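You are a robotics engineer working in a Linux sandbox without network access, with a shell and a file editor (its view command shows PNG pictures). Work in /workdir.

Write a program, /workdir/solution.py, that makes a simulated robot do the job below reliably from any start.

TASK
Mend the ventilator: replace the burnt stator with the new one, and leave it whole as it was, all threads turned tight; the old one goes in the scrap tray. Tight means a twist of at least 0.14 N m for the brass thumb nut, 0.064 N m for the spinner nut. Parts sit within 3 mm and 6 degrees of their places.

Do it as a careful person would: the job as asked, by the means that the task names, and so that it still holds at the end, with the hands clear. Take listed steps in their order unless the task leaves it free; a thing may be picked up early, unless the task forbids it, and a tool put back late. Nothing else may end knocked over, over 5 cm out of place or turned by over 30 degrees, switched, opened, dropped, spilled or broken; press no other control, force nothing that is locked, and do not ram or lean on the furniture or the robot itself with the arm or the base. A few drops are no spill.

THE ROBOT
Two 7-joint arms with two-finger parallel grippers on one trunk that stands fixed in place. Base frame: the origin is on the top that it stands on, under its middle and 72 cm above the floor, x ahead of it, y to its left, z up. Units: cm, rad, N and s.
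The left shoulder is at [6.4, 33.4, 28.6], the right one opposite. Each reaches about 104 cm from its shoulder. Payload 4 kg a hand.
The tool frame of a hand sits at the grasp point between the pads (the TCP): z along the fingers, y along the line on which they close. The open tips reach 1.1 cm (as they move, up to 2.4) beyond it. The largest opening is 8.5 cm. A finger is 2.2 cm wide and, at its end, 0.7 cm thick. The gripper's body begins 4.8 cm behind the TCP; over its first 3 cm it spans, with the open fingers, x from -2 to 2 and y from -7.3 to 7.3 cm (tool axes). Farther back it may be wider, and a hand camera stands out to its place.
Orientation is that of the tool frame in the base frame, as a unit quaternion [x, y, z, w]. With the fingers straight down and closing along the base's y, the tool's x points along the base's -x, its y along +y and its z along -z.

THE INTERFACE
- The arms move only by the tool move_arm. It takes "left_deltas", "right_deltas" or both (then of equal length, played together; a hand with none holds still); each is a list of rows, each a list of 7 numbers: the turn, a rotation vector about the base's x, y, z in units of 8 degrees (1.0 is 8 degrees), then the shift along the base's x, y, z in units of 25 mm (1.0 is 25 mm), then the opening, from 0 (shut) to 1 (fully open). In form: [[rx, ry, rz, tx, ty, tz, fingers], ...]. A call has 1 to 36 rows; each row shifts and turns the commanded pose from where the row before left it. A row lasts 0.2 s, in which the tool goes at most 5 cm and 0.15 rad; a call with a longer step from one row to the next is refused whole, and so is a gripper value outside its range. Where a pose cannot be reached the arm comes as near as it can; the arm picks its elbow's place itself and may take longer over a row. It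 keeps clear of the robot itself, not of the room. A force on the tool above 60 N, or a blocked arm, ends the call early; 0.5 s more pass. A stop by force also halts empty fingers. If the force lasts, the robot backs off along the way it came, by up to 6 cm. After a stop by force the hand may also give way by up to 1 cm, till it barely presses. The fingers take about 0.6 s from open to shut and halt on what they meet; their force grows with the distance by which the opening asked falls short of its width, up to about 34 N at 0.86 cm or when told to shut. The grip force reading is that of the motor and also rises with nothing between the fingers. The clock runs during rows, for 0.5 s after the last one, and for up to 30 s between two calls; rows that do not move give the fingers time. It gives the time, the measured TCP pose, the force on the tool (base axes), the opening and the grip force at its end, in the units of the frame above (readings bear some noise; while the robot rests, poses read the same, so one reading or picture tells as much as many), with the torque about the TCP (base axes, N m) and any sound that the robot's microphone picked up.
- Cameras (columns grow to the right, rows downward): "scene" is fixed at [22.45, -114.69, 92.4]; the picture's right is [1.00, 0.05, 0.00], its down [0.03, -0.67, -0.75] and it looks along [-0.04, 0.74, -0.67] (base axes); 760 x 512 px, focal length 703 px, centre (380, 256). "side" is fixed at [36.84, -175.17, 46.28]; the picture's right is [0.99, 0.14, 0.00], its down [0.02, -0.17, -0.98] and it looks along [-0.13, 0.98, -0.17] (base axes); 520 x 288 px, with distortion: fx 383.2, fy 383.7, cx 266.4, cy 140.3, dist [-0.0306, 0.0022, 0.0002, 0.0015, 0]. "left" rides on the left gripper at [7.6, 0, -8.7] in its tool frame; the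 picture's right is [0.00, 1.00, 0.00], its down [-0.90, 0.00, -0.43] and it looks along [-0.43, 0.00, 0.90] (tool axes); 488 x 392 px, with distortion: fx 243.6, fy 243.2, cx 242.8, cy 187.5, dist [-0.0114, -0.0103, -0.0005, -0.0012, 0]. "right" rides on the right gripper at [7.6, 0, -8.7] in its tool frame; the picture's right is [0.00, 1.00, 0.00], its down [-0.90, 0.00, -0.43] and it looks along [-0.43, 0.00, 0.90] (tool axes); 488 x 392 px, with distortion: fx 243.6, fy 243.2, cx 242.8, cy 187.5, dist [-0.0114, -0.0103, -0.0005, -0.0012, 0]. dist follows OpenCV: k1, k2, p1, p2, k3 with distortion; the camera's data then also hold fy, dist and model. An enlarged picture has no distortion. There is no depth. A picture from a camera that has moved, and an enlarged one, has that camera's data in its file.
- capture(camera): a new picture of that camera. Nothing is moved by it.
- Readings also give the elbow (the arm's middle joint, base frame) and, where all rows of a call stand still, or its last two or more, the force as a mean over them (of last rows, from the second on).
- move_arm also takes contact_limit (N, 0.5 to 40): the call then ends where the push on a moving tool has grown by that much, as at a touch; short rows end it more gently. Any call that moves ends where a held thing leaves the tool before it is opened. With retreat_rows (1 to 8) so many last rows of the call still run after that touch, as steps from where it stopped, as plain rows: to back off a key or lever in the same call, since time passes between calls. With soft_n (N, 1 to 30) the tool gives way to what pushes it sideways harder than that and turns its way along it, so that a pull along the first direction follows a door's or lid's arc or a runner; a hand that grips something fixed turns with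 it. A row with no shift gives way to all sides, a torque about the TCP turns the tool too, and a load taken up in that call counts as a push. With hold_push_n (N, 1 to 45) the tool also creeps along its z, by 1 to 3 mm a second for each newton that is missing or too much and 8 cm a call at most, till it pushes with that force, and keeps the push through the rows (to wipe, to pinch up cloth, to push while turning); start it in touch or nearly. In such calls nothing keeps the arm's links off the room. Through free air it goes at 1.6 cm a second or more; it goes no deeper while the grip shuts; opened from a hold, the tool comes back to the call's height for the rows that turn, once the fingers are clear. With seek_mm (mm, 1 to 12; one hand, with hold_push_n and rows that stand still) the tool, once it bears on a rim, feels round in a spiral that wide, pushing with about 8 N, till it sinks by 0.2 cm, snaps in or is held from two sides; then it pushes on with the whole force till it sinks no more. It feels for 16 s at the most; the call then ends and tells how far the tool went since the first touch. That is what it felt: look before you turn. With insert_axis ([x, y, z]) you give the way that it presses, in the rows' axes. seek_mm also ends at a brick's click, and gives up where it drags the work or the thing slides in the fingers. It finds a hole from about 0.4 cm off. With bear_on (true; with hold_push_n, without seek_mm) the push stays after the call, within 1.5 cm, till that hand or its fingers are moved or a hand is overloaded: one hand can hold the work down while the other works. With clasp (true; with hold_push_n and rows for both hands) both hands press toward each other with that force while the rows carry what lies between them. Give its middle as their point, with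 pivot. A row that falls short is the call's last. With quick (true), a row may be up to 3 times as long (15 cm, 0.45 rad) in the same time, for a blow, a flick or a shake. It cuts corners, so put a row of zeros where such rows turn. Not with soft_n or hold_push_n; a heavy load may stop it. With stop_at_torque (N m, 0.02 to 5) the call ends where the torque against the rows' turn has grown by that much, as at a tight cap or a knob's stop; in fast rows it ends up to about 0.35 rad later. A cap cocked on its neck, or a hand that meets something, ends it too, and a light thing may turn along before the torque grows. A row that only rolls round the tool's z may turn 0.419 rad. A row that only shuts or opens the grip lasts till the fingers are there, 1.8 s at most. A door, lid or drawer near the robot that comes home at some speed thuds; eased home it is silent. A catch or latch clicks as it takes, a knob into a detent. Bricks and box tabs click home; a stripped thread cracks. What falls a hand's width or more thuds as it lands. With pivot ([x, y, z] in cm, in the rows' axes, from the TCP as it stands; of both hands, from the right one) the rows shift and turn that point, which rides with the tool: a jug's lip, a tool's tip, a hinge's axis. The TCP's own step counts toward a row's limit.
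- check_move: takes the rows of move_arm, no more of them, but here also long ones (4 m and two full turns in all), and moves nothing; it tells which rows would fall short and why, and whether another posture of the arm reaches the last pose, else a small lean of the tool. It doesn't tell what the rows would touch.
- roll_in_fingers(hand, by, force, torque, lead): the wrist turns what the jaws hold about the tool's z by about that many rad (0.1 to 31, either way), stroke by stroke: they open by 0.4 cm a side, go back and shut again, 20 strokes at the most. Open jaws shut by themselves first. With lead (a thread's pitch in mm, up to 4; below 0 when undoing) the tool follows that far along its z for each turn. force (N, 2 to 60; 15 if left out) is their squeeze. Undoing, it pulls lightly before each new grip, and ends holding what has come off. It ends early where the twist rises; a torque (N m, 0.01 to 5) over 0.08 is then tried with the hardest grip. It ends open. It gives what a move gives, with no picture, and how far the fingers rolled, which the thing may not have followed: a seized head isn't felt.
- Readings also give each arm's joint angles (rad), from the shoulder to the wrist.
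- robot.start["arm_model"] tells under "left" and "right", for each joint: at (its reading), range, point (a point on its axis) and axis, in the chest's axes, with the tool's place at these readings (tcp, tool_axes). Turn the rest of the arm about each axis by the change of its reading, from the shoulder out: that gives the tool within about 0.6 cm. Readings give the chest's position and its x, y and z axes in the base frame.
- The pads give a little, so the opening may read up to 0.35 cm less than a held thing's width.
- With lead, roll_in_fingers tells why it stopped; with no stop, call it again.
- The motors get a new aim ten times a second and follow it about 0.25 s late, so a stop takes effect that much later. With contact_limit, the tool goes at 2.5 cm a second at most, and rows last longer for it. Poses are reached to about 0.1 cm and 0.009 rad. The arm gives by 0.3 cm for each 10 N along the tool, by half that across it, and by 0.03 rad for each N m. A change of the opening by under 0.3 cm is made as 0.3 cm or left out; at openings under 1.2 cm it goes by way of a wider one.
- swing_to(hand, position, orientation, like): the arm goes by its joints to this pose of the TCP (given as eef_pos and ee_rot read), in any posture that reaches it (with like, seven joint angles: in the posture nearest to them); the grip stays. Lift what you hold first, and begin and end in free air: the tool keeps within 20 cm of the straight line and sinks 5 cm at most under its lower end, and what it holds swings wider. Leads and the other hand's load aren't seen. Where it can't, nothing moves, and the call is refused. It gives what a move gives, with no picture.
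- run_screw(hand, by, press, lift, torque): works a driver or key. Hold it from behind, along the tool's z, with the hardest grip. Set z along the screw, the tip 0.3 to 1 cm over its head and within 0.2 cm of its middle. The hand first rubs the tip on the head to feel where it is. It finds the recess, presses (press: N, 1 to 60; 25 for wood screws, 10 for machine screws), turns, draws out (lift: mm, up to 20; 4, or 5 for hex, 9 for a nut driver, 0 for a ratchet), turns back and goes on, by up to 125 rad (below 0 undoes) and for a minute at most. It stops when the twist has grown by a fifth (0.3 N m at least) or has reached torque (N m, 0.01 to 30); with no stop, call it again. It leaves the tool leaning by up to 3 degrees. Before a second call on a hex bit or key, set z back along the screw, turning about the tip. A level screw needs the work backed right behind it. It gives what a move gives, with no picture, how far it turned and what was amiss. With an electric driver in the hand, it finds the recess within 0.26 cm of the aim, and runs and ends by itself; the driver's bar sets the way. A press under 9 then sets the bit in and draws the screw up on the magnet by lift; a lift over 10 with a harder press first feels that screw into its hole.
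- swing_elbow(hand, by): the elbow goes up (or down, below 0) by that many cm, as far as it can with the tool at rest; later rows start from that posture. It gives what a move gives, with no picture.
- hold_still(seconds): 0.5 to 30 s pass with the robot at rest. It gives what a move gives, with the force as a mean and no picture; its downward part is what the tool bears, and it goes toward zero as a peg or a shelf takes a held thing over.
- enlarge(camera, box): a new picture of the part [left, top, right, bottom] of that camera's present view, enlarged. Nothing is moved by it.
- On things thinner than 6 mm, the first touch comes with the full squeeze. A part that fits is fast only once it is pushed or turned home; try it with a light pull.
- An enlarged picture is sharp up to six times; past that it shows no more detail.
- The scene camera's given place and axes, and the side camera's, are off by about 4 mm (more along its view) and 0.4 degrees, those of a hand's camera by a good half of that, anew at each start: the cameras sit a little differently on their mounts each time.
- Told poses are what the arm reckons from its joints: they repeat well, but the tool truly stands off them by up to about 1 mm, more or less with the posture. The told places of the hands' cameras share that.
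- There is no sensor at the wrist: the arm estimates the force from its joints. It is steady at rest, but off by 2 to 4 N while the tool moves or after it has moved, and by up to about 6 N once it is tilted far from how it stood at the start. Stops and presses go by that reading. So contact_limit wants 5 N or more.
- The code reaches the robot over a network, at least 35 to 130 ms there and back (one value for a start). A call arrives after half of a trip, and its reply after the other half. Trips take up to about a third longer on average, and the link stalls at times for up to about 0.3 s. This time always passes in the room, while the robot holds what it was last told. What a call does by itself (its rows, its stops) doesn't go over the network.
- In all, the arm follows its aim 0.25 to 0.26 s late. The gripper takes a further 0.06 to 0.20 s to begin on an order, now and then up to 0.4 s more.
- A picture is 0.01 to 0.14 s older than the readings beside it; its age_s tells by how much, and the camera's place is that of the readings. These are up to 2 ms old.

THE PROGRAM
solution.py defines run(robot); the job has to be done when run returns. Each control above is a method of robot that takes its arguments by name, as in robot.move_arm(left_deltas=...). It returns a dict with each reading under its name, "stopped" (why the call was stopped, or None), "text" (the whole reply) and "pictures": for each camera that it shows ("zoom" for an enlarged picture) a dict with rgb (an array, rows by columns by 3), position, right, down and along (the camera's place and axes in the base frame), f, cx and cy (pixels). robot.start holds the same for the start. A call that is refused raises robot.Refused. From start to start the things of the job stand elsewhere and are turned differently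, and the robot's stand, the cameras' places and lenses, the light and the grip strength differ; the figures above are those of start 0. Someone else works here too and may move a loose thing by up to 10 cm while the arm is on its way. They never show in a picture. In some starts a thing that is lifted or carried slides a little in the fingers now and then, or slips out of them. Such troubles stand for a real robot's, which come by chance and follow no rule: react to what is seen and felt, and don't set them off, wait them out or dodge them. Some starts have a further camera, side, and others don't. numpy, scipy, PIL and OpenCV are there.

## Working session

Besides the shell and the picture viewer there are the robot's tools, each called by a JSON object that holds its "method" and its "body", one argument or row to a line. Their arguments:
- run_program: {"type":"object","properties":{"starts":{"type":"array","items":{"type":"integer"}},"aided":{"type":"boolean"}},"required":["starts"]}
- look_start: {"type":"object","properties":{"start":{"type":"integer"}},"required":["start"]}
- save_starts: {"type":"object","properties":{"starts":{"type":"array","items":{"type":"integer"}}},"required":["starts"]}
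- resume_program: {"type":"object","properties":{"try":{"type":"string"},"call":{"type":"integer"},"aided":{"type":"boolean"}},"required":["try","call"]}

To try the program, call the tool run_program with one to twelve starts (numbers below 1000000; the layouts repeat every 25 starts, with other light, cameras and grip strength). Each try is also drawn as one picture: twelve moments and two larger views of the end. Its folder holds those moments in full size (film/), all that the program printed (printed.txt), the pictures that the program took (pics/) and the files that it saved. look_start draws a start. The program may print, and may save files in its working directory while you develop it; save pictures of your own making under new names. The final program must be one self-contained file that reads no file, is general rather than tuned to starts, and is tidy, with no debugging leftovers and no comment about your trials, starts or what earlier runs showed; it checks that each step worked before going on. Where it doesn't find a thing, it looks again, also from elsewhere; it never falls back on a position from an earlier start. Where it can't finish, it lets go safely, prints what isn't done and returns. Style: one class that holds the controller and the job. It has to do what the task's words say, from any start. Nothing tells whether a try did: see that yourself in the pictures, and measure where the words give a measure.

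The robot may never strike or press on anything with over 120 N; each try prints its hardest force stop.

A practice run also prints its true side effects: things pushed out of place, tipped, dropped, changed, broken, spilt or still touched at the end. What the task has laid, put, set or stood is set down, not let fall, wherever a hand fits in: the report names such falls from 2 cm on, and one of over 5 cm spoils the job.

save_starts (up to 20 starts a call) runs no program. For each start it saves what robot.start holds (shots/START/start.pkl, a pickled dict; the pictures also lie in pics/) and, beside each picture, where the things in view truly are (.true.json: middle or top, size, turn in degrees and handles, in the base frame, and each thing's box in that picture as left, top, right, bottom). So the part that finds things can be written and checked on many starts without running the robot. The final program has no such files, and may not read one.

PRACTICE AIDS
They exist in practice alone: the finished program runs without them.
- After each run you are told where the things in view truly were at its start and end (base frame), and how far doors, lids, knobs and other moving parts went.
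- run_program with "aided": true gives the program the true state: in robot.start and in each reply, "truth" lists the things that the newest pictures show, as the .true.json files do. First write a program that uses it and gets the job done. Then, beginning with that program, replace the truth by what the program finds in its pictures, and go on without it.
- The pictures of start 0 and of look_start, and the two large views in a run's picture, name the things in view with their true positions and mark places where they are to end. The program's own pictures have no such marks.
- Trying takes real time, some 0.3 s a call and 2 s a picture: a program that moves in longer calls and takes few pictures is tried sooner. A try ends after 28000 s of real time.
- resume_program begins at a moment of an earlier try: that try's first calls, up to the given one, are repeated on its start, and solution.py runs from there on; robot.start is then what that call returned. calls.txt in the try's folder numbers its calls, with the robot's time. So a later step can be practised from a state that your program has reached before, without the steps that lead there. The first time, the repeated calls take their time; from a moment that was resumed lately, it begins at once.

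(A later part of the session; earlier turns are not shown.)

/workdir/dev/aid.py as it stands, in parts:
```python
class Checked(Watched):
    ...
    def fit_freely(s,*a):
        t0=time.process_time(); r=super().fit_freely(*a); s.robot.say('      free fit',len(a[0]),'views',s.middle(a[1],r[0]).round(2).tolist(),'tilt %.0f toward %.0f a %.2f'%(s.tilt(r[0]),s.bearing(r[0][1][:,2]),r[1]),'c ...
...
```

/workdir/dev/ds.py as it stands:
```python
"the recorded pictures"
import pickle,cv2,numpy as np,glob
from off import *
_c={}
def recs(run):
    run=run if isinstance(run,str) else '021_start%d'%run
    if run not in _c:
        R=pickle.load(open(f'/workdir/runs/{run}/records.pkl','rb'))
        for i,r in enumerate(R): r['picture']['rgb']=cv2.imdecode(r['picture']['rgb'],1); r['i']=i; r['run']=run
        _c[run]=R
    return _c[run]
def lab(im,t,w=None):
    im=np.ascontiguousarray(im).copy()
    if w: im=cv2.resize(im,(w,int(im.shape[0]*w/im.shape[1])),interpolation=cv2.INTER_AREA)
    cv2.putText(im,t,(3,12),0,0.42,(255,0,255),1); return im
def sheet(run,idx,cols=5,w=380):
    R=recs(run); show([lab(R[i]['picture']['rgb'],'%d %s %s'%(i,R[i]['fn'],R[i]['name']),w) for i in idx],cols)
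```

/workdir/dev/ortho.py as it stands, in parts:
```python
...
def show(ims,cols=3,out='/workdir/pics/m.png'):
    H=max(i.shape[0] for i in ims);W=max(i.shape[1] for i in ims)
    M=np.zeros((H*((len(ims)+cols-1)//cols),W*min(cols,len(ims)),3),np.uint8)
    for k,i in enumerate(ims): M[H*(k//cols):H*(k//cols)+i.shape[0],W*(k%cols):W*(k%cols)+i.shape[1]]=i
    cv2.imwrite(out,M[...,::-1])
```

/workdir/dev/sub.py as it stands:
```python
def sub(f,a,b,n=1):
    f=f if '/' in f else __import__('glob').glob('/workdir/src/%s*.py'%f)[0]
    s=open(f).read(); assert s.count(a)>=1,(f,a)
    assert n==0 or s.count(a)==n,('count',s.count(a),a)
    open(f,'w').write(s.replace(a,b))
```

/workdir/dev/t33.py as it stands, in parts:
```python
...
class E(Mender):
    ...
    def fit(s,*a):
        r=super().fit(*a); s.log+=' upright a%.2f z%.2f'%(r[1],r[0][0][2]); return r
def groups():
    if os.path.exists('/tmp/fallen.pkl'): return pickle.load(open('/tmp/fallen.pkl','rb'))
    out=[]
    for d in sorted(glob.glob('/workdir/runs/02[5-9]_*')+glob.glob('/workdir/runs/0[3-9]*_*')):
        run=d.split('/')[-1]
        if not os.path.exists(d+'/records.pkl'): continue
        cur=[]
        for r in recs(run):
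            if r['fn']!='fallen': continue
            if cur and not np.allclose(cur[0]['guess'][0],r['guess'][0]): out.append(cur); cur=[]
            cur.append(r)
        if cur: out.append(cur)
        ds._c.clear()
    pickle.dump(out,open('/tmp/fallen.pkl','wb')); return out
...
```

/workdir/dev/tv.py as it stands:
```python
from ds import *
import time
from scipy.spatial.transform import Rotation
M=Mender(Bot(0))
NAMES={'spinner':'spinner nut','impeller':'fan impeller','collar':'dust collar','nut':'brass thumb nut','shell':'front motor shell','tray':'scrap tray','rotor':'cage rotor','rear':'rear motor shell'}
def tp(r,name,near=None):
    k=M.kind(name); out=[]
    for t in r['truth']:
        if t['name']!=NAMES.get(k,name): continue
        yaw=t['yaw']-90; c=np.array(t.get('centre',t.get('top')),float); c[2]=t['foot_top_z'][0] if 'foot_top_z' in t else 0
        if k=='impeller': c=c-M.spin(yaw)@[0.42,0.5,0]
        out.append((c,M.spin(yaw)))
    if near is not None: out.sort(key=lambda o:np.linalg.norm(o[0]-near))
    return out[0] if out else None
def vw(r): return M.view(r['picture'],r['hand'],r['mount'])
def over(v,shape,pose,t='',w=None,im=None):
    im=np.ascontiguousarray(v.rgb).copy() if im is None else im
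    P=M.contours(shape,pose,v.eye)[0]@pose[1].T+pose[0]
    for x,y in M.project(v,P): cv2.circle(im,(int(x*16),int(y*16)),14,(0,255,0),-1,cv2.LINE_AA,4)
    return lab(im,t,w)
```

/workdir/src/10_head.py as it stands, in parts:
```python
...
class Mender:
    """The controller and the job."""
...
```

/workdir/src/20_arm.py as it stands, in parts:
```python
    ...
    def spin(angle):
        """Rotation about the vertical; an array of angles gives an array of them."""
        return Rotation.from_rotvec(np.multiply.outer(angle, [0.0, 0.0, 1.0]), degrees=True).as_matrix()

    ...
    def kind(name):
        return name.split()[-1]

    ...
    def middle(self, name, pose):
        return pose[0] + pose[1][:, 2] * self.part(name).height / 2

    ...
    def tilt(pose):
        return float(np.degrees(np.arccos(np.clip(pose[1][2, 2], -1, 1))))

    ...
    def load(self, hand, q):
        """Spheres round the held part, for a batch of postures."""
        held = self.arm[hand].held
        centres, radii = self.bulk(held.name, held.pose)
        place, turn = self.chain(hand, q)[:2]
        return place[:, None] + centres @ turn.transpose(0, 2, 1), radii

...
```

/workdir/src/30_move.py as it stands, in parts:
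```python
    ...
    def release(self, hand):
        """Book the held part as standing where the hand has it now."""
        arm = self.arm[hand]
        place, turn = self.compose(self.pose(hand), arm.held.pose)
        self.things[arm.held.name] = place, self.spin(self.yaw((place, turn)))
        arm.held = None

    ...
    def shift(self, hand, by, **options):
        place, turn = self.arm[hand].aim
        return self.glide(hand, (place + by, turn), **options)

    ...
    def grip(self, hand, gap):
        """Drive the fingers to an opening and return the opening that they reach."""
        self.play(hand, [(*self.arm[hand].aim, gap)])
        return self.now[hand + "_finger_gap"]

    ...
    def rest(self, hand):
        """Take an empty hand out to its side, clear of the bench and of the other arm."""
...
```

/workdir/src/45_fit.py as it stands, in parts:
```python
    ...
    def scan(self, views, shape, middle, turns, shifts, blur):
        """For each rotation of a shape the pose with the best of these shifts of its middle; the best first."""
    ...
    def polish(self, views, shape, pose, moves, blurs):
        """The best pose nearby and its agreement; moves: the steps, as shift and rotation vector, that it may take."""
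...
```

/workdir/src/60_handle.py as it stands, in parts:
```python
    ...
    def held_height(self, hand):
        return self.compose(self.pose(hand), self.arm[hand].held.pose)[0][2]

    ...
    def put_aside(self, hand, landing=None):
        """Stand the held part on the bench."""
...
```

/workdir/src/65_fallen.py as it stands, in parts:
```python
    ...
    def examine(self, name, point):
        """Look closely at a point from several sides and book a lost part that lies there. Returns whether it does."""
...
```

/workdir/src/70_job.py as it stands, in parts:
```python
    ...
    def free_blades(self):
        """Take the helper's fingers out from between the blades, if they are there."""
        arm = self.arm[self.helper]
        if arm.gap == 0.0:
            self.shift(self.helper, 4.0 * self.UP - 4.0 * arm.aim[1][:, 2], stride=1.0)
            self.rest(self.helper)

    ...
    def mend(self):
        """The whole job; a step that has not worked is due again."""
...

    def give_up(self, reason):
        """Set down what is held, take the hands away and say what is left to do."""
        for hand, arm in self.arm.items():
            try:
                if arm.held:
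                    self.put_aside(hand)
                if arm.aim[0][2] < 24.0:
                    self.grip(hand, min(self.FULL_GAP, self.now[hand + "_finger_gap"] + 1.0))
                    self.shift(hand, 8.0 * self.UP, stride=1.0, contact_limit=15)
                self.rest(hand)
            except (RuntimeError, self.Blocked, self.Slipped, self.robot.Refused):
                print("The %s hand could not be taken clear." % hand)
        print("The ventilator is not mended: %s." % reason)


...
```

View /workdir/pics/m.png

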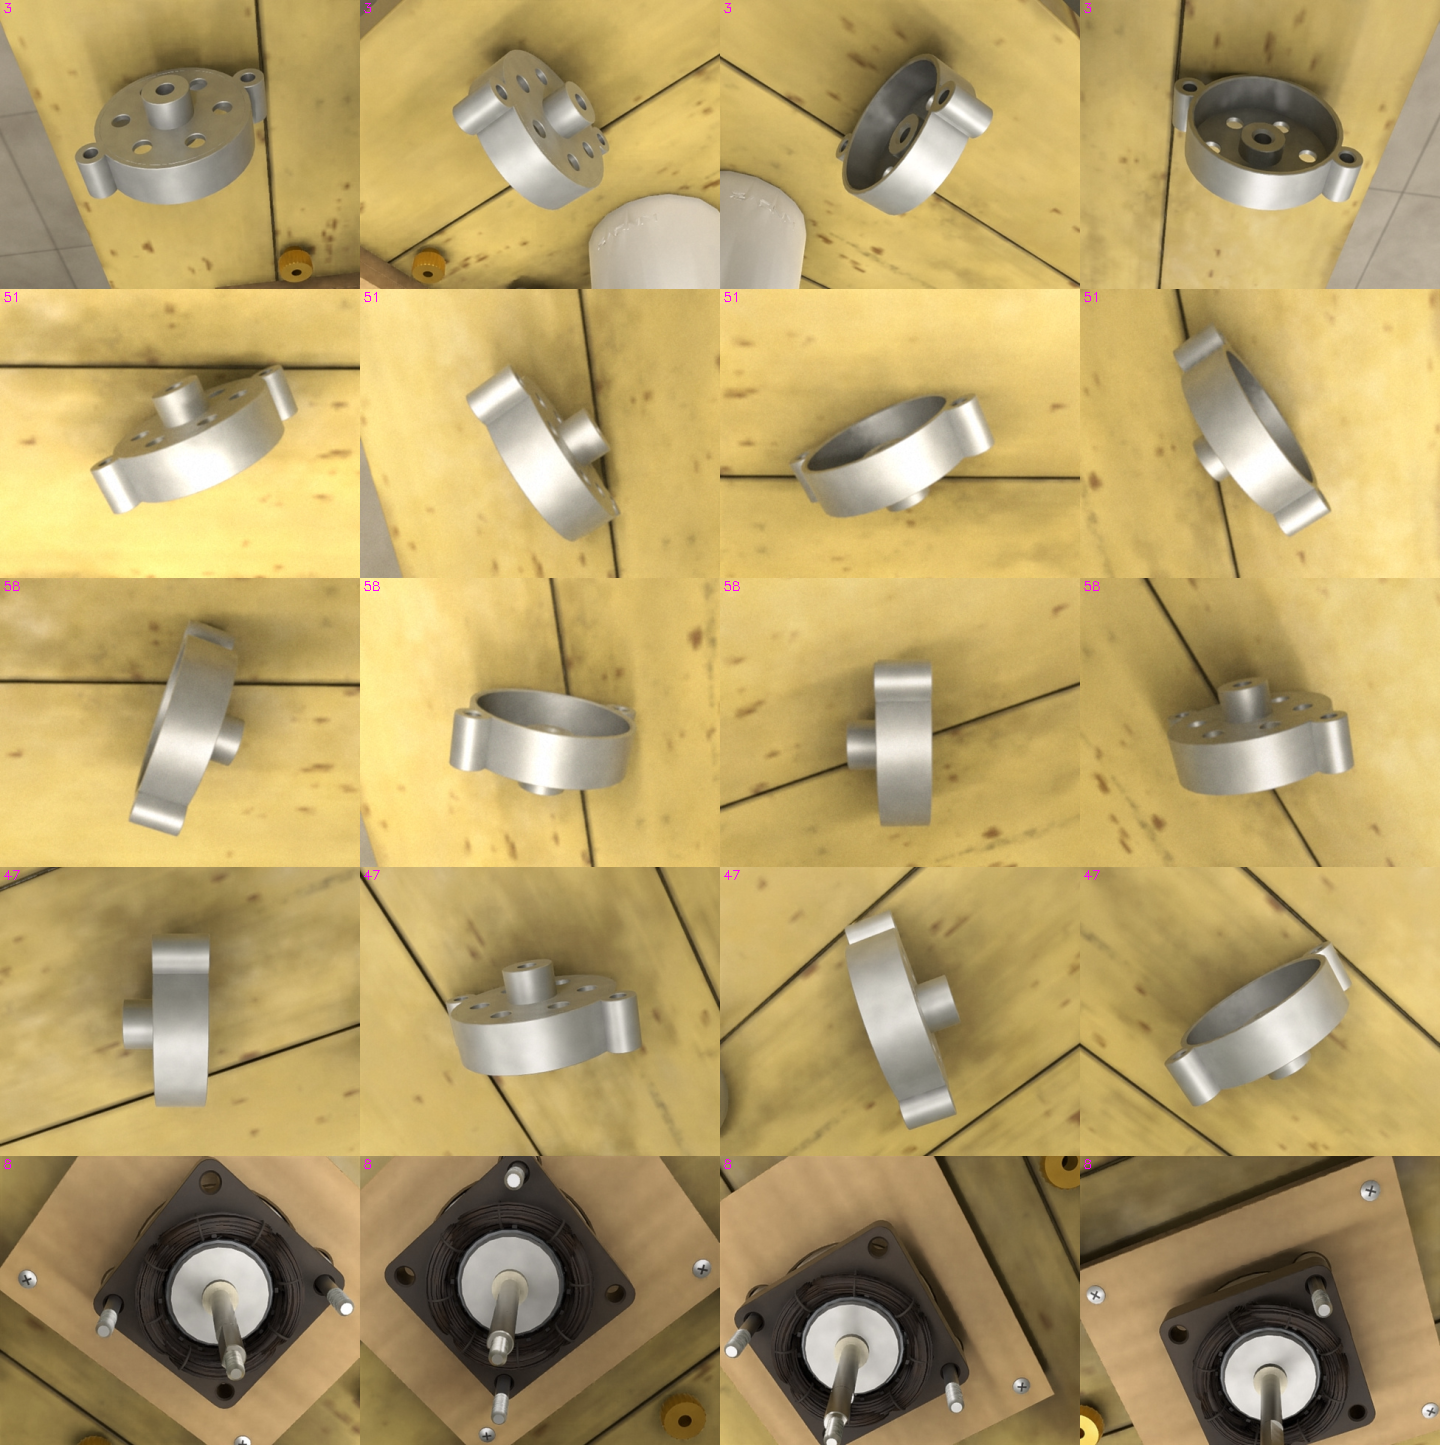

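```bash
cd /workdir/dev && cp -r ../src src_bak7 && cat reg.py && python3 - <<'E'
from sub import sub
sub('10','''        "shell": [(0, 0, 3.68, 0.0, 2.22), (0, 0, 1.08, 2.2, 3.6)]
                 + [(x, -x, radius, *face) for x in (-2.95, 2.95) for radius in (0.73, 0.35) for face in ((2.2, 2.2), (None, 2.0))]
''','''        "shell": [(0, 0, 3.68, 0.0, 2.22), (0, 0, 1.08, 2.2, 3.6), (0, 0, 3.45, None, 0.0)]
                 + [(x, -x, *lug) for x in (-2.95, 2.95) for lug in ((0.73, 0.0, 2.2), (0.35, 2.2, 2.2), (0.35, None, 0.0))]
''')
E
cat > t43.py <<'E'
from tv import *
import pickle,sys
G=pickle.load(open('/tmp/fallen38.pkl','rb'))
ims=[]
for n in eval(sys.argv[1]):
    c=G[n]; V=[vw(r) for r in c]; t0=time.time()
    pose,a=M.fit_freely(V,'shell',c[0]['guess'][0])
    t=[t for q in c for t in q['truth'] if t['name']=='front motor shell']
    print(n,round(a,2),M.middle('shell',pose).round(2),round(M.tilt(pose)),t and (t[0]['centre'],t[0]['tilt']),round(time.time()-t0),flush=True)
    ims+=[over(v,'shell',pose,'%d'%n,360) for v in V]
show(ims,4)
E
python3 t43.py "[3,51,58,0]"
```

```text
"regression of the upright fits on the recorded close looks"
from tv import *
from types import SimpleNamespace
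from collections import defaultdict
class R_(Mender):
    def zoom(s,h,m,r): return s.v
    def snap(s,h): return s.v
    def pose(s,h): return s.tl if hasattr(s,'tl') else super().pose(h)
    def fit(s,*a):
        r=super().fit(*a); s.last=r[1]; return r
m=R_(Bot(0)); S=defaultdict(list)
for run in sys.argv[1:]:
    for r in recs(run):
        if r['fn'] not in('inspect','held','seat'): continue
        h=r['hand']; name=r['name']; k=m.kind(name); m.v=vw(r); m.tl=r['tool']; m.arm[h].tint=r['tint']; m.arm[h].aim=r['tool']
        m.things=dict(r['things']); m.seats=dict(r['seats']); m.built=set(r['built']); g=r['guess']
        t=tp(r,name,g[0]); tt=[x for x in r['truth'] if x['name']==NAMES.get(k,name)]
        t0=time.time()
        if r['fn']=='inspect':
            booked=name in m.things and np.allclose(m.things[name][0],g[0])
            ok=m.inspect(h,name,None if booked else g); there=t is not None and np.linalg.norm(t[0]-g[0])<min(0.4*m.looks(name).field+.2,3.0)
            e=(m.things[name][0]-t[0]) if ok and t else None
            bad= ok!=there or (ok and np.linalg.norm(e[:2])>(0.5 if k=='tray' else 0.22))
        elif r['fn']=='held':
            m.arm[h].held=SimpleNamespace(**r['held']); ok=m.inspect_held(h); p=m.compose(m.tl,m.arm[h].held.pose); e=p[0]-t[0] if t else None; m.arm[h].held=None
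            there=True; bad=not ok or e is None or np.linalg.norm(e[:2])>0.22
        else:
            m.inspect_seat(h,name); t=tp(r,'rear'); ok=m.last>0.3; there=True
            e=None if t is None else (m.seats[name][0]-t[0]-t[1]@m.STUDS.get(name,np.zeros(3)))*[1,1,0]; bad=not ok or (e is not None and np.linalg.norm(e)>0.22)
        if ok and e is not None: S[r['fn'],k].append((np.linalg.norm(e[:2]),m.last,time.time()-t0))
        if bad: print(run,r['i'],r['fn'],name,'ok',ok,'there',there,'a %.2f'%m.last,None if e is None else e.round(2),[x.get('tilt') for x in tt],flush=True)
    _c=__import__('ds')._c; _c.clear()
for k in sorted(S):
    a=np.array(S[k]); print(k,len(a),'err med %.3f max %.2f'%(np.median(a[:,0]),a[:,0].max()),'agree min %.2f p10 %.2f med %.2f'%(a[:,1].min(),np.percentile(a[:,1],10),np.median(a[:,1])),'t %.1f'%a[:,2].mean())
3 0.53 [ 20.74 -35.51   3.69] 90 ([20.7, -35.5, 3.7], 90) 95
51 0.39 [ 23.01 -54.64   3.76] 90 ([23.1, -54.7, 3.7], 90) 87
58 0.4 [ 22.5  -53.54   3.72] 90 ([22.5, -53.6, 3.7], 90) 86
0 0.57 [ 19.25 -37.44   1.67] 180 [] 84
```

View /workdir/pics/m.png

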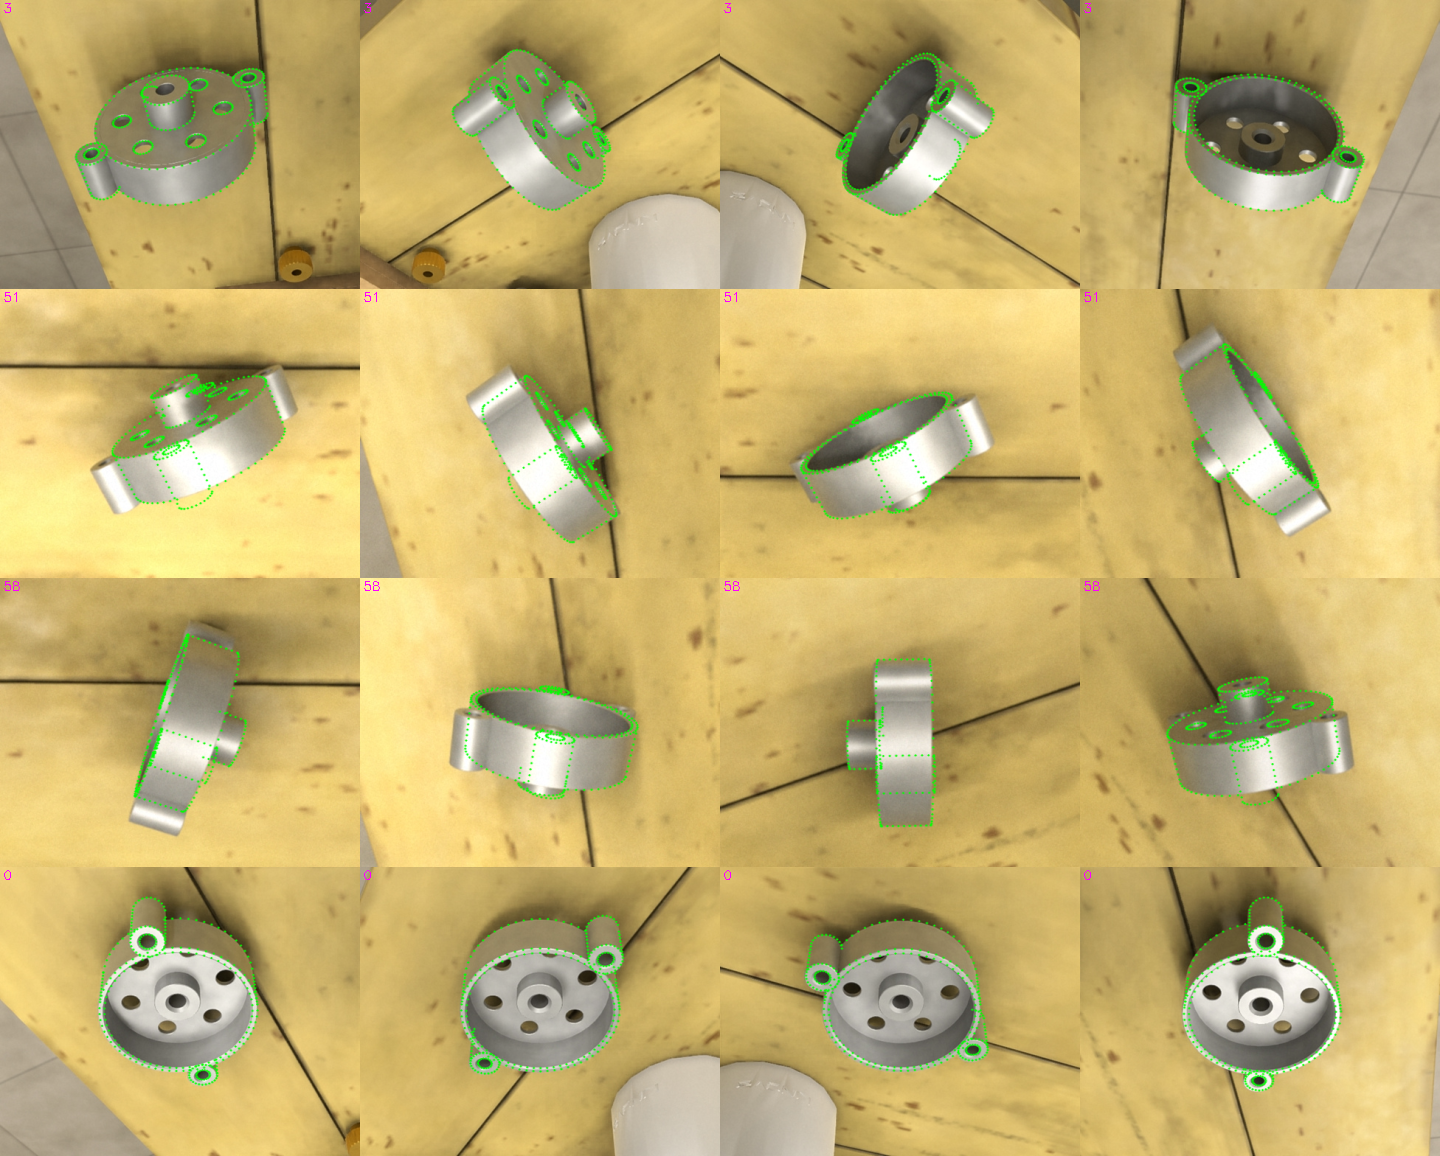

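```bash
cd /workdir/dev && python3 - <<'E'
from sub import sub
sub('45','''        step, turns = 0.17 * radius, []
        rolls = np.arange(0, part.period, 15.0) if kind in ("stator", "shell") else [0.0]
''','''        step, turns, period = 0.17 * radius, [], part.period if kind in ("stator", "shell") else 0
        rolls = {"stator": range(0, 90, 15), "shell": (45, 135)}.get(kind, [0])
''')
sub('45','''        standing = self.fit(views, kind, (middle * [1, 1, 0], self.spin(max(rolls) / 2)),
                            (max(reach) * step, max(reach) * step, 0, 0.6 * max(rolls)))
''','''        standing = self.fit(views, kind, (middle * [1, 1, 0], np.eye(3)), (max(reach) * step, max(reach) * step, 0, period / 2))
''')
sub('45','''                moves = np.kron(np.diag([step, step / radius]), pose[1].T)[:5 if len(rolls) == 1 else 6]
                fits.append(self.polish(views, kind, pose, moves, (0.6 * step, 0.3 * step, 1.3 * pixel)))
                if len(fits) == (6 if part.radius > 2.0 else 24):
''','''                moves = np.kron(np.diag([step, step / radius]), pose[1].T)[:6 if period else 5]
                pose = self.polish(views, kind, pose, moves, [0.6 * step])[0]
                rolled = pose[1] @ self.spin(np.arange(0, period + 1, 5.0))
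                pose = self.scan(views, kind, self.middle(kind, pose), rolled, np.zeros((1, 3)), 0.2 * step)[0]
                fits.append(self.polish(views, kind, pose, moves, (0.3 * step, 1.3 * pixel)))
                if len(fits) == (8 if part.radius > 2.0 else 24):
''')
E
cat > t44.py <<'E'
"fit_freely on all recorded tours; results are kept for the study of plausibility"
from tv import *
import pickle,sys
class E(Mender):
    def vantage(s,*a): return 'left',s.vs
    def tour(s,h,p): return p
    def zoom(s,*a): s.k+=1; return s.vs[s.k-1]
    def graspable(s,n): return True
    def fit_freely(s,*a):
        s.res=super().fit_freely(*a); s.used=[i for i,v in enumerate(s.vs) if any(v is u for u in a[0])]; return s.res
def setup(m,c):
    r=c[-1]; name=r['name']; k=m.kind(name); g=r['guess'][0]
    ts=[t for q in c for t in q['truth'] if t['name']==NAMES.get(k,name)]; ts.sort(key=lambda t:np.linalg.norm(t['centre']-g)); t=ts[0] if ts else dict(centre=[99,99,99],tilt=None)
    m.arm[r['hand']].tint=r['tint']; m.front=r['things']['base'][0][0]+14; m.sides=r['things']['base'][0][1]+np.array([-68,68]); m.vs=[vw(q) for q in c]
    m.things=dict(r['things']); m.seats=r['seats']; m.built=set(r['built'])-{name}; m.lost=[name]; m.k=0; m.res=None; m.used=[]
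    m.things.setdefault(name,m.seats[name]); return name,g,t
if __name__=='__main__':
    f,part=sys.argv[1],int(sys.argv[2]); G=pickle.load(open('/tmp/%s.pkl'%f,'rb')); m=E(Bot(0)); out={}
    for n,c in enumerate(G):
        if part<2 and n%2!=part: continue
        name,g,t=setup(m,c); t0=time.time(); ok=m.examine(name,g); out[n]=(m.res,m.used)
        print(n,c[0]['run'],name,ok,m.res and (round(m.res[1],2),(m.middle(name,m.res[0])-t['centre']).round(1).tolist(),round(m.tilt(m.res[0]))),t['tilt'],'%.0fs'%(time.time()-t0),flush=True)
        pickle.dump(out,open('/tmp/res_%s_%d.pkl'%(f,part),'wb'))
E
python3 - <<'E'
import re
s=open('t33.py').read().replace("glob.glob('/workdir/runs/0[3-9]*_*')","glob.glob('/workdir/runs/03[0-7]_*')"); open('t33.py','w').write(s)
E
rm /tmp/fallen.pkl; python3 -c "
import t33; print(len(t33.groups()))"
export OMP_NUM_THREADS=1 OPENBLAS_NUM_THREADS=1
(python3 t44.py fallen38 2 > /tmp/o38.txt 2>&1 &) ; (python3 t44.py fallen 2 > /tmp/o.txt 2>&1 &) ; sleep 420; cat /tmp/o38.txt /tmp/o.txt
```

```text
110
0 038_start1126 shell True (np.float64(0.57), [-79.8, -136.4, -97.3], 180) None 32s
1 038_start1126 shell True (np.float64(0.58), [0.1, -0.0, -0.1], 180) 180 34s
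2 038_start1126 shell False (np.float64(0.21), [-13.4, -0.4, 0.1], 90) 90 35s
3 038_start1126 shell True (np.float64(0.53), [0.0, -0.0, -0.0], 90) 90 35s
4 038_start1126 shell False None 90 0s
5 038_start1126 shell True (np.float64(0.53), [0.0, 0.0, -0.0], 90) 90 25s
6 038_start1126 shell False None 90 0s
7 038_start1126 shell False (np.float64(0.21), [-15.4, 34.6, 1.2], 57) 90 32s
8 038_start1126 shell False (np.float64(0.25), [-6.7, 25.4, 0.4], 154) 90 18s
9 038_start1126 shell False (np.float64(0.29), [-6.7, 25.6, -0.3], 172) 90 24s
10 038_start1126 shell False (np.float64(0.2), [-34.9, 31.6, 10.1], 86) 90 39s
11 038_start1126 shell False (np.float64(0.4), [7.8, 45.8, 4.4], 94) 90 28s
12 038_start1126 shell False (np.float64(0.17), [-12.5, 66.9, 0.1], 90) 90 36s
13 038_start1126 shell False (np.float64(0.2), [-35.1, 41.1, 1.4], 125) 90 25s
14 038_start1126 shell False (np.float64(0.26), [-9.7, 63.3, 4.6], 90) 90 40s
0 027_start56 spinner True (np.float64(0.59), [-72.5, -85.7, -97.8], 176) None 6s
1 027_start56 spinner True (np.float64(0.41), [-0.0, 0.0, 0.0], 20) 0 5s
2 027_start56 impeller True (np.float64(0.61), [-0.1, -0.7, -0.0], 1) 0 30s
3 027_start56 shell False (np.float64(0.51), [0.0, -0.0, -1.4], 180) 0 38s
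4 027_start56 shell True (np.float64(0.61), [-97.0, -76.8, -97.2], 178) None 24s
5 027_start56 shell True (np.float64(0.63), [-0.0, 0.0, 0.0], 180) 180 34s
6 027_start56 shell True (np.float64(0.63), [-0.0, -0.0, 0.0], 174) 174 32s
7 027_start56 shell True (np.float64(0.63), [-0.0, 0.0, 0.0], 174) 174 35s
8 027_start56 shell True (np.float64(0.63), [-0.0, -0.0, -0.0], 175) 174 35s
9 027_start56 shell True (np.float64(0.63), [-0.0, 0.0, -0.0], 174) 174 32s
10 027_start56 shell True (np.float64(0.61), [-0.0, -0.0, -0.0], 174) 174 37s
11 027_start56 shell True (np.float64(0.62), [-0.1, -0.0, -0.0], 175) 174 33s
12 027_start56 shell True (np.float64(0.62), [-0.0, 0.0, 0.0], 174) 174 32s
13 027_start56 shell True (np.float64(0.63), [-0.0, -0.0, 0.0], 174) 174 36s
```

```bash
cd /workdir/dev && python3 - <<'E'
from sub import sub
s=open('../src/70_job.py').read()
i=s.index('    def give_up(self, reason):')
s=s[:i]+'''    def left_to_do(self):
        """What is not done yet, in words."""
        rebuilt = self.built if "new stator" in self.built else set()
        steps = [] if self.scrapped else ["put the burnt stator in the tray"]
        for name in ("new stator", *self.STACK):
            if name not in rebuilt:
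                steps.append("fit the " + name)
            if self.kind(name) in self.THREADS and name not in self.tight:
                steps.append("tighten the " + name)
        return steps

    def empty(self, hand):
        """Set down what a hand holds: on a free place or, failing that, on whatever lies under it."""
        if self.arm[hand].held:
            with suppress(Exception):
                self.put_aside(hand)
        if self.arm[hand].held:
            self.shift(hand, -self.held_height(hand) * self.UP, stride=0.4, contact_limit=6)
            self.release(hand)

    def give_up(self, reason):
        """Let go, take the hands away and say what is left to do."""
        steps = self.left_to_do()
        for hand in (self.helper, self.worker):
            try:
                self.empty(hand)
                self.free_blades()
                if self.arm[hand].aim[0][2] < 24.0:
                    self.grip(hand, min(self.FULL_GAP, self.now[hand + "_finger_gap"] + 1.0))
                    self.shift(hand, 8.0 * self.UP, stride=1.0, contact_limit=15)
                self.rest(hand)
            except Exception as trouble:
                steps.append("take the %s hand away (%s)" % (hand, trouble))
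        print("Stopped: %s. Still to do: %s." % (reason, ", ".join(steps) or "nothing"))


def run(robot):
    mender = Mender(robot)
    try:
        mender.mend()
    except Exception as trouble:
        mender.give_up(trouble)
'''
open('../src/70_job.py','w').write(s)
E
sleep 560; tail -n +16 /tmp/o38.txt; tail -n +15 /tmp/o.txt
```

```text
15 038_start1126 shell False (np.float64(0.36), [7.6, 57.1, -2.5], 101) 90 21s
16 038_start1126 shell False None 90 0s
17 038_start1126 shell False None 90 0s
18 038_start1126 shell False None 90 0s
19 038_start1126 shell False (np.float64(0.38), [0.2, 95.5, -0.9], 92) 90 17s
20 038_start1126 shell False (np.float64(0.34), [-39.9, 96.7, 2.9], 102) 90 28s
21 038_start1126 shell False (np.float64(0.28), [-20.2, 114.9, -1.1], 98) 90 40s
22 038_start1126 shell False (np.float64(0.27), [1.8, 94.0, -2.2], 82) 90 24s
23 038_start1126 shell False (np.float64(0.24), [-7.4, 106.0, 0.6], 76) 90 20s
24 038_start1126 shell False None 90 0s
25 038_start1126 shell False None 90 0s
26 038_start1126 shell False None 90 0s
27 038_start1126 shell False (np.float64(0.21), [-12.3, 72.1, 0.6], 90) 90 28s
28 038_start1126 shell False None 90 0s
29 038_start1126 shell False None 90 0s
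30 038_start1126 shell False (np.float64(0.23), [-22.3, 70.8, 1.9], 89) 90 36s
31 038_start1126 shell False None 90 0s
32 038_start1126 shell False (np.float64(0.36), [-6.7, 21.9, -0.5], 80) 90 16s
33 038_start1126 shell False (np.float64(0.33), [3.0, 32.3, 0.8], 93) 180 17s
34 038_start1126 shell False None 180 0s
35 038_start1126 shell False (np.float64(0.23), [-35.2, 15.6, 0.5], 69) 180 32s
36 038_start1126 shell False (np.float64(0.24), [-47.0, 52.0, 2.6], 88) 180 32s
37 038_start1126 shell False (np.float64(0.3), [-38.8, 39.0, 2.1], 116) 180 28s
38 038_start1126 shell False None 180 0s
39 038_start1126 shell False (np.float64(0.14), [-44.7, 41.4, -0.3], 107) 180 37s
40 038_start1126 shell False (np.float64(0.18), [-32.0, 38.4, 4.0], 59) 180 34s
41 038_start1126 shell False None 180 0s
42 038_start1126 shell False None 180 0s
43 038_start1126 shell False (np.float64(0.35), [5.3, 73.0, -0.7], 90) 180 25s
44 038_start1126 shell False (np.float64(0.28), [-12.6, 72.3, 7.2], 90) 180 30s
45 038_start1126 shell True (np.float64(0.62), [0.1, -0.0, -0.1], 180) 180 31s
46 038_start1126 shell False (np.float64(0.27), [4.6, 13.8, -2.0], 0) 90 30s
47 038_start1126 shell True (np.float64(0.42), [0.1, -0.0, 0.0], 90) 90 31s
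48 038_start1126 shell True (np.float64(0.56), [0.1, -0.1, 0.0], 0) 0 17s
14 027_start56 shell True (np.float64(0.62), [-0.1, -0.0, -0.0], 174) 174 34s
15 027_start57 collar True (np.float64(0.61), [0.0, -0.0, -0.0], 0) 0 5s
16 027_start57 shell True (np.float64(0.66), [-0.0, 0.0, 0.0], 0) 0 18s
17 027_start57 shell True (np.float64(0.56), [-0.0, 0.0, 0.0], 0) 0 18s
18 027_start57 shell True (np.float64(0.57), [0.0, -0.0, 0.0], 0) 0 18s
19 027_start57 shell True (np.float64(0.66), [0.1, 0.1, 0.0], 0) 0 18s
20 027_start57 second nut True (np.float64(0.6), [0.0, -0.1, -0.0], 1) 0 5s
21 027_start59 spinner False (np.float64(0.16), [-298.0, -9.2, 71.7], 102) 132 4s
22 027_start59 spinner False (np.float64(0.22), [-336.5, 1.4, 72.5], 76) 132 5s
23 027_start59 spinner False (np.float64(0.13), [-313.8, -16.8, 71.5], 142) 132 5s
24 027_start61 impeller True (np.float64(0.62), [-0.1, -0.6, -0.0], 0) 0 38s
25 027_start61 second nut True (np.float64(0.64), [-0.0, 0.1, 0.0], 1) 0 5s
26 027_start61 second nut True (np.float64(0.62), [-0.0, 0.1, 0.0], 1) 0 5s
27 027_start61 second nut True (np.float64(0.65), [-0.0, -0.0, 0.0], 1) 0 5s
28 027_start61 burnt stator True (np.float64(0.53), [0.0, -0.0, -0.0], 1) 0 15s
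29 027_start61 shell True (np.float64(0.69), [0.0, 0.1, 0.0], 0) 0 16s
30 027_start61 shell True (np.float64(0.68), [-0.1, 0.0, 0.0], 0) 0 16s
31 027_start61 second nut True (np.float64(0.52), [-0.1, 0.0, 0.1], 3) 0 4s
32 027_start61 impeller True (np.float64(0.66), [-0.1, -0.7, 0.0], 0) 0 0s
33 027_start61 spinner True (np.float64(0.43), [-0.0, 0.0, 0.1], 1) 0 6s
34 027_start66 impeller True (np.float64(0.58), [-103.4, -121.3, -97.3], 0) None 0s
35 027_start66 collar False (np.float64(0.37), [-87.5, -111.3, -94.6], 105) None 3s
36 027_start66 collar True (np.float64(0.58), [-102.8, -104.0, -98.3], 2) None 4s
37 027_start69 collar True (np.float64(0.62), [0.0, 0.1, 0.0], 1) 0 4s
38 027_start69 shell False (np.float64(0.46), [-0.0, 0.1, -1.4], 180) 0 34s
39 027_start69 burnt stator True (np.float64(0.52), [0.1, 0.1, -0.0], 1) 0 16s
40 027_start69 shell True (np.float64(0.69), [0.1, 0.1, 0.0], 0) 0 16s
41 027_start69 second nut True (np.float64(0.55), [0.1, 0.0, 0.0], 1) 0 5s
42 027_start69 collar True (np.float64(0.63), [0.1, 0.1, -0.0], 0) 0 4s
43 027_start71 collar True (np.float64(0.56), [-0.1, 0.0, -0.0], 0) 0 4s
44 027_start71 first nut True (np.float64(0.46), [-0.1, 0.1, -0.0], 179) 180 6s
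45 027_start71 first nut True (np.float64(0.47), [0.0, 0.1, -0.1], 90) 90 4s
46 027_start71 first nut True (np.float64(0.51), [-0.0, 0.1, -0.1], 91) 90 5s
47 027_start71 first nut True (np.float64(0.51), [-0.0, 0.1, -0.1], 90) 90 3s
48 027_start71 first nut True (np.float64(0.47), [0.0, 0.1, -0.2], 90) 90 4s
49 027_start71 first nut True (np.float64(0.49), [-0.0, 0.1, -0.1], 90) 90 4s
50 027_start71 first nut True (np.float64(0.71), [0.0, -0.0, -0.1], 1) 0 5s
51 027_start71 second nut True (np.float64(0.5), [-0.0, 0.1, -0.1], 180) 180 5s
52 027_start71 second nut True (np.float64(0.47), [0.0, -0.0, -0.0], 58) 57 5s
53 027_start71 second nut True (np.float64(0.67), [-0.1, -0.0, -0.0], 1) 0 5s
54 027_start71 shell False (np.float64(0.54), [-0.1, 0.0, -1.4], 180) 0 35s
55 027_start71 new stator True (np.float64(0.63), [0.1, 0.1, -0.1], 0) 0 3s
56 027_start71 new stator False (np.float64(0.14), [-126.4, -170.7, -96.8], 0) None 15s
57 027_start71 new stator False None None 0s
58 027_start71 new stator False (np.float64(0.16), [-123.9, -168.3, -96.0], 77) None 15s
59 027_start71 new stator False (np.float64(0.24), [-125.2, -54.2, -95.9], 95) None 13s
60 027_start71 new stator False None None 0s
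61 027_start71 new stator False None None 0s
62 027_start71 new stator False (np.float64(0.17), [-123.7, -173.9, -95.5], 75) None 15s
63 027_start71 new stator False None None 0s
64 033_start72 collar True (np.float64(0.53), [-0.1, -0.1, -0.1], 1) 0 4s
65 033_start72 new stator True (np.float64(0.65), [0.0, -0.1, -0.1], 0) 180 3s
66 033_start72 new stator True (np.float64(0.5), [-0.0, -0.0, -0.2], 0) 180 14s
67 033_start73 shell True (np.float64(0.6), [0.0, 0.0, 0.0], 0) 0 16s
68 033_start74 second nut True (np.float64(0.45), [0.1, 0.1, -0.1], 90) 90 3s
69 033_start74 second nut True (np.float64(0.63), [0.0, -0.0, -0.0], 1) 0 3s
70 033_start74 impeller True (np.float64(0.64), [-0.1, -0.7, 0.0], 0) 0 0s
71 033_start76 burnt stator True (np.float64(0.53), [-0.0, 0.1, -0.1], 1) 0 15s
72 033_start78 first nut True (np.float64(0.65), [-0.1, 0.1, -0.1], 11) 0 5s
73 033_start83 new stator True (np.float64(0.75), [-0.0, 0.1, -0.1], 0) 0 3s
74 033_start84 impeller True (np.float64(0.66), [-0.2, -0.5, 0.0], 0) 0 0s
75 034_start76 spinner True (np.float64(0.46), [0.0, 0.0, 0.2], 1) 0 6s
76 035_start1102 burnt stator True (np.float64(0.48), [0.0, -0.0, -0.0], 2) 0 15s
77 035_start1103 second nut True (np.float64(0.39), [-0.2, -0.1, 0.3], 89) 90 5s
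78 035_start1104 second nut True (np.float64(0.56), [-0.0, -0.1, 0.0], 1) 0 5s
79 035_start1104 new stator True (np.float64(0.66), [-0.0, 0.0, -0.1], 0) 0 3s
80 035_start1104 second nut True (np.float64(0.67), [-0.0, 0.0, 0.0], 1) 0 3s
81 035_start1105 first nut True (np.float64(0.6), [-0.1, -0.0, 0.0], 0) 0 4s
82 035_start1105 first nut True (np.float64(0.59), [-0.1, 0.0, 0.0], 2) 0 3s
```

```bash
cd /workdir/dev && cat > t45.py <<'E'
from t44 import *
f=sys.argv[1]; G=pickle.load(open('/tmp/%s.pkl'%f,'rb')); R=pickle.load(open('/tmp/res_%s_2.pkl'%f,'rb')); m=E(Bot(0)); ims=[]
for n in eval(sys.argv[2]):
    name,g,t=setup(m,G[n]); (pose,a),used=R[n]; print(n,name,a,used,t,g,sorted(m.built))
    ims+=([over(v,m.kind(name),pose,'%d %s'%(n,i in used),360) for i,v in enumerate(m.vs)]*2)[:4]
show(ims,4)
E
python3 t45.py fallen "[3,38,54,1]"
```

```text
3 shell 0.5105616769625043 [0, 1, 2, 3] {'name': 'front motor shell', 'centre': [19.3, 25.0, 7.0], 'size': [7.4, 7.4, 3.6], 'yaw': 90.0, 'tilt': 0, 'foot_top_z': [5.2, 8.8]} [19.05267351 25.03698144  5.6       ] ['burnt stator']
38 shell 0.4584021443794223 [0, 1, 2, 3] {'name': 'front motor shell', 'centre': [19.2, 25.0, 7.0], 'size': [7.4, 7.4, 3.6], 'yaw': 91.0, 'tilt': 0, 'foot_top_z': [5.2, 8.8]} [19.04698755 25.17109852  5.6       ] ['burnt stator']
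54 shell 0.5366504713892138 [0, 1, 2, 3] {'name': 'front motor shell', 'centre': [19.2, -15.0, 7.0], 'size': [7.4, 7.4, 3.6], 'yaw': 90.0, 'tilt': 0, 'foot_top_z': [5.2, 8.8]} [ 19.13508199 -14.79763867   5.6       ] ['burnt stator']
1 spinner 0.40724074478507877 [0, 1, 2, 3] {'name': 'spinner nut', 'centre': [26.5, 5.2, 1.2], 'size': [3.2, 3.2, 2.3], 'yaw': 172.0, 'tilt': 0, 'foot_top_z': [0.0, 2.3]} [26.47539192  5.20704944  0.8       ] ['burnt stator', 'collar', 'first nut', 'impeller', 'second nut', 'shell']
```

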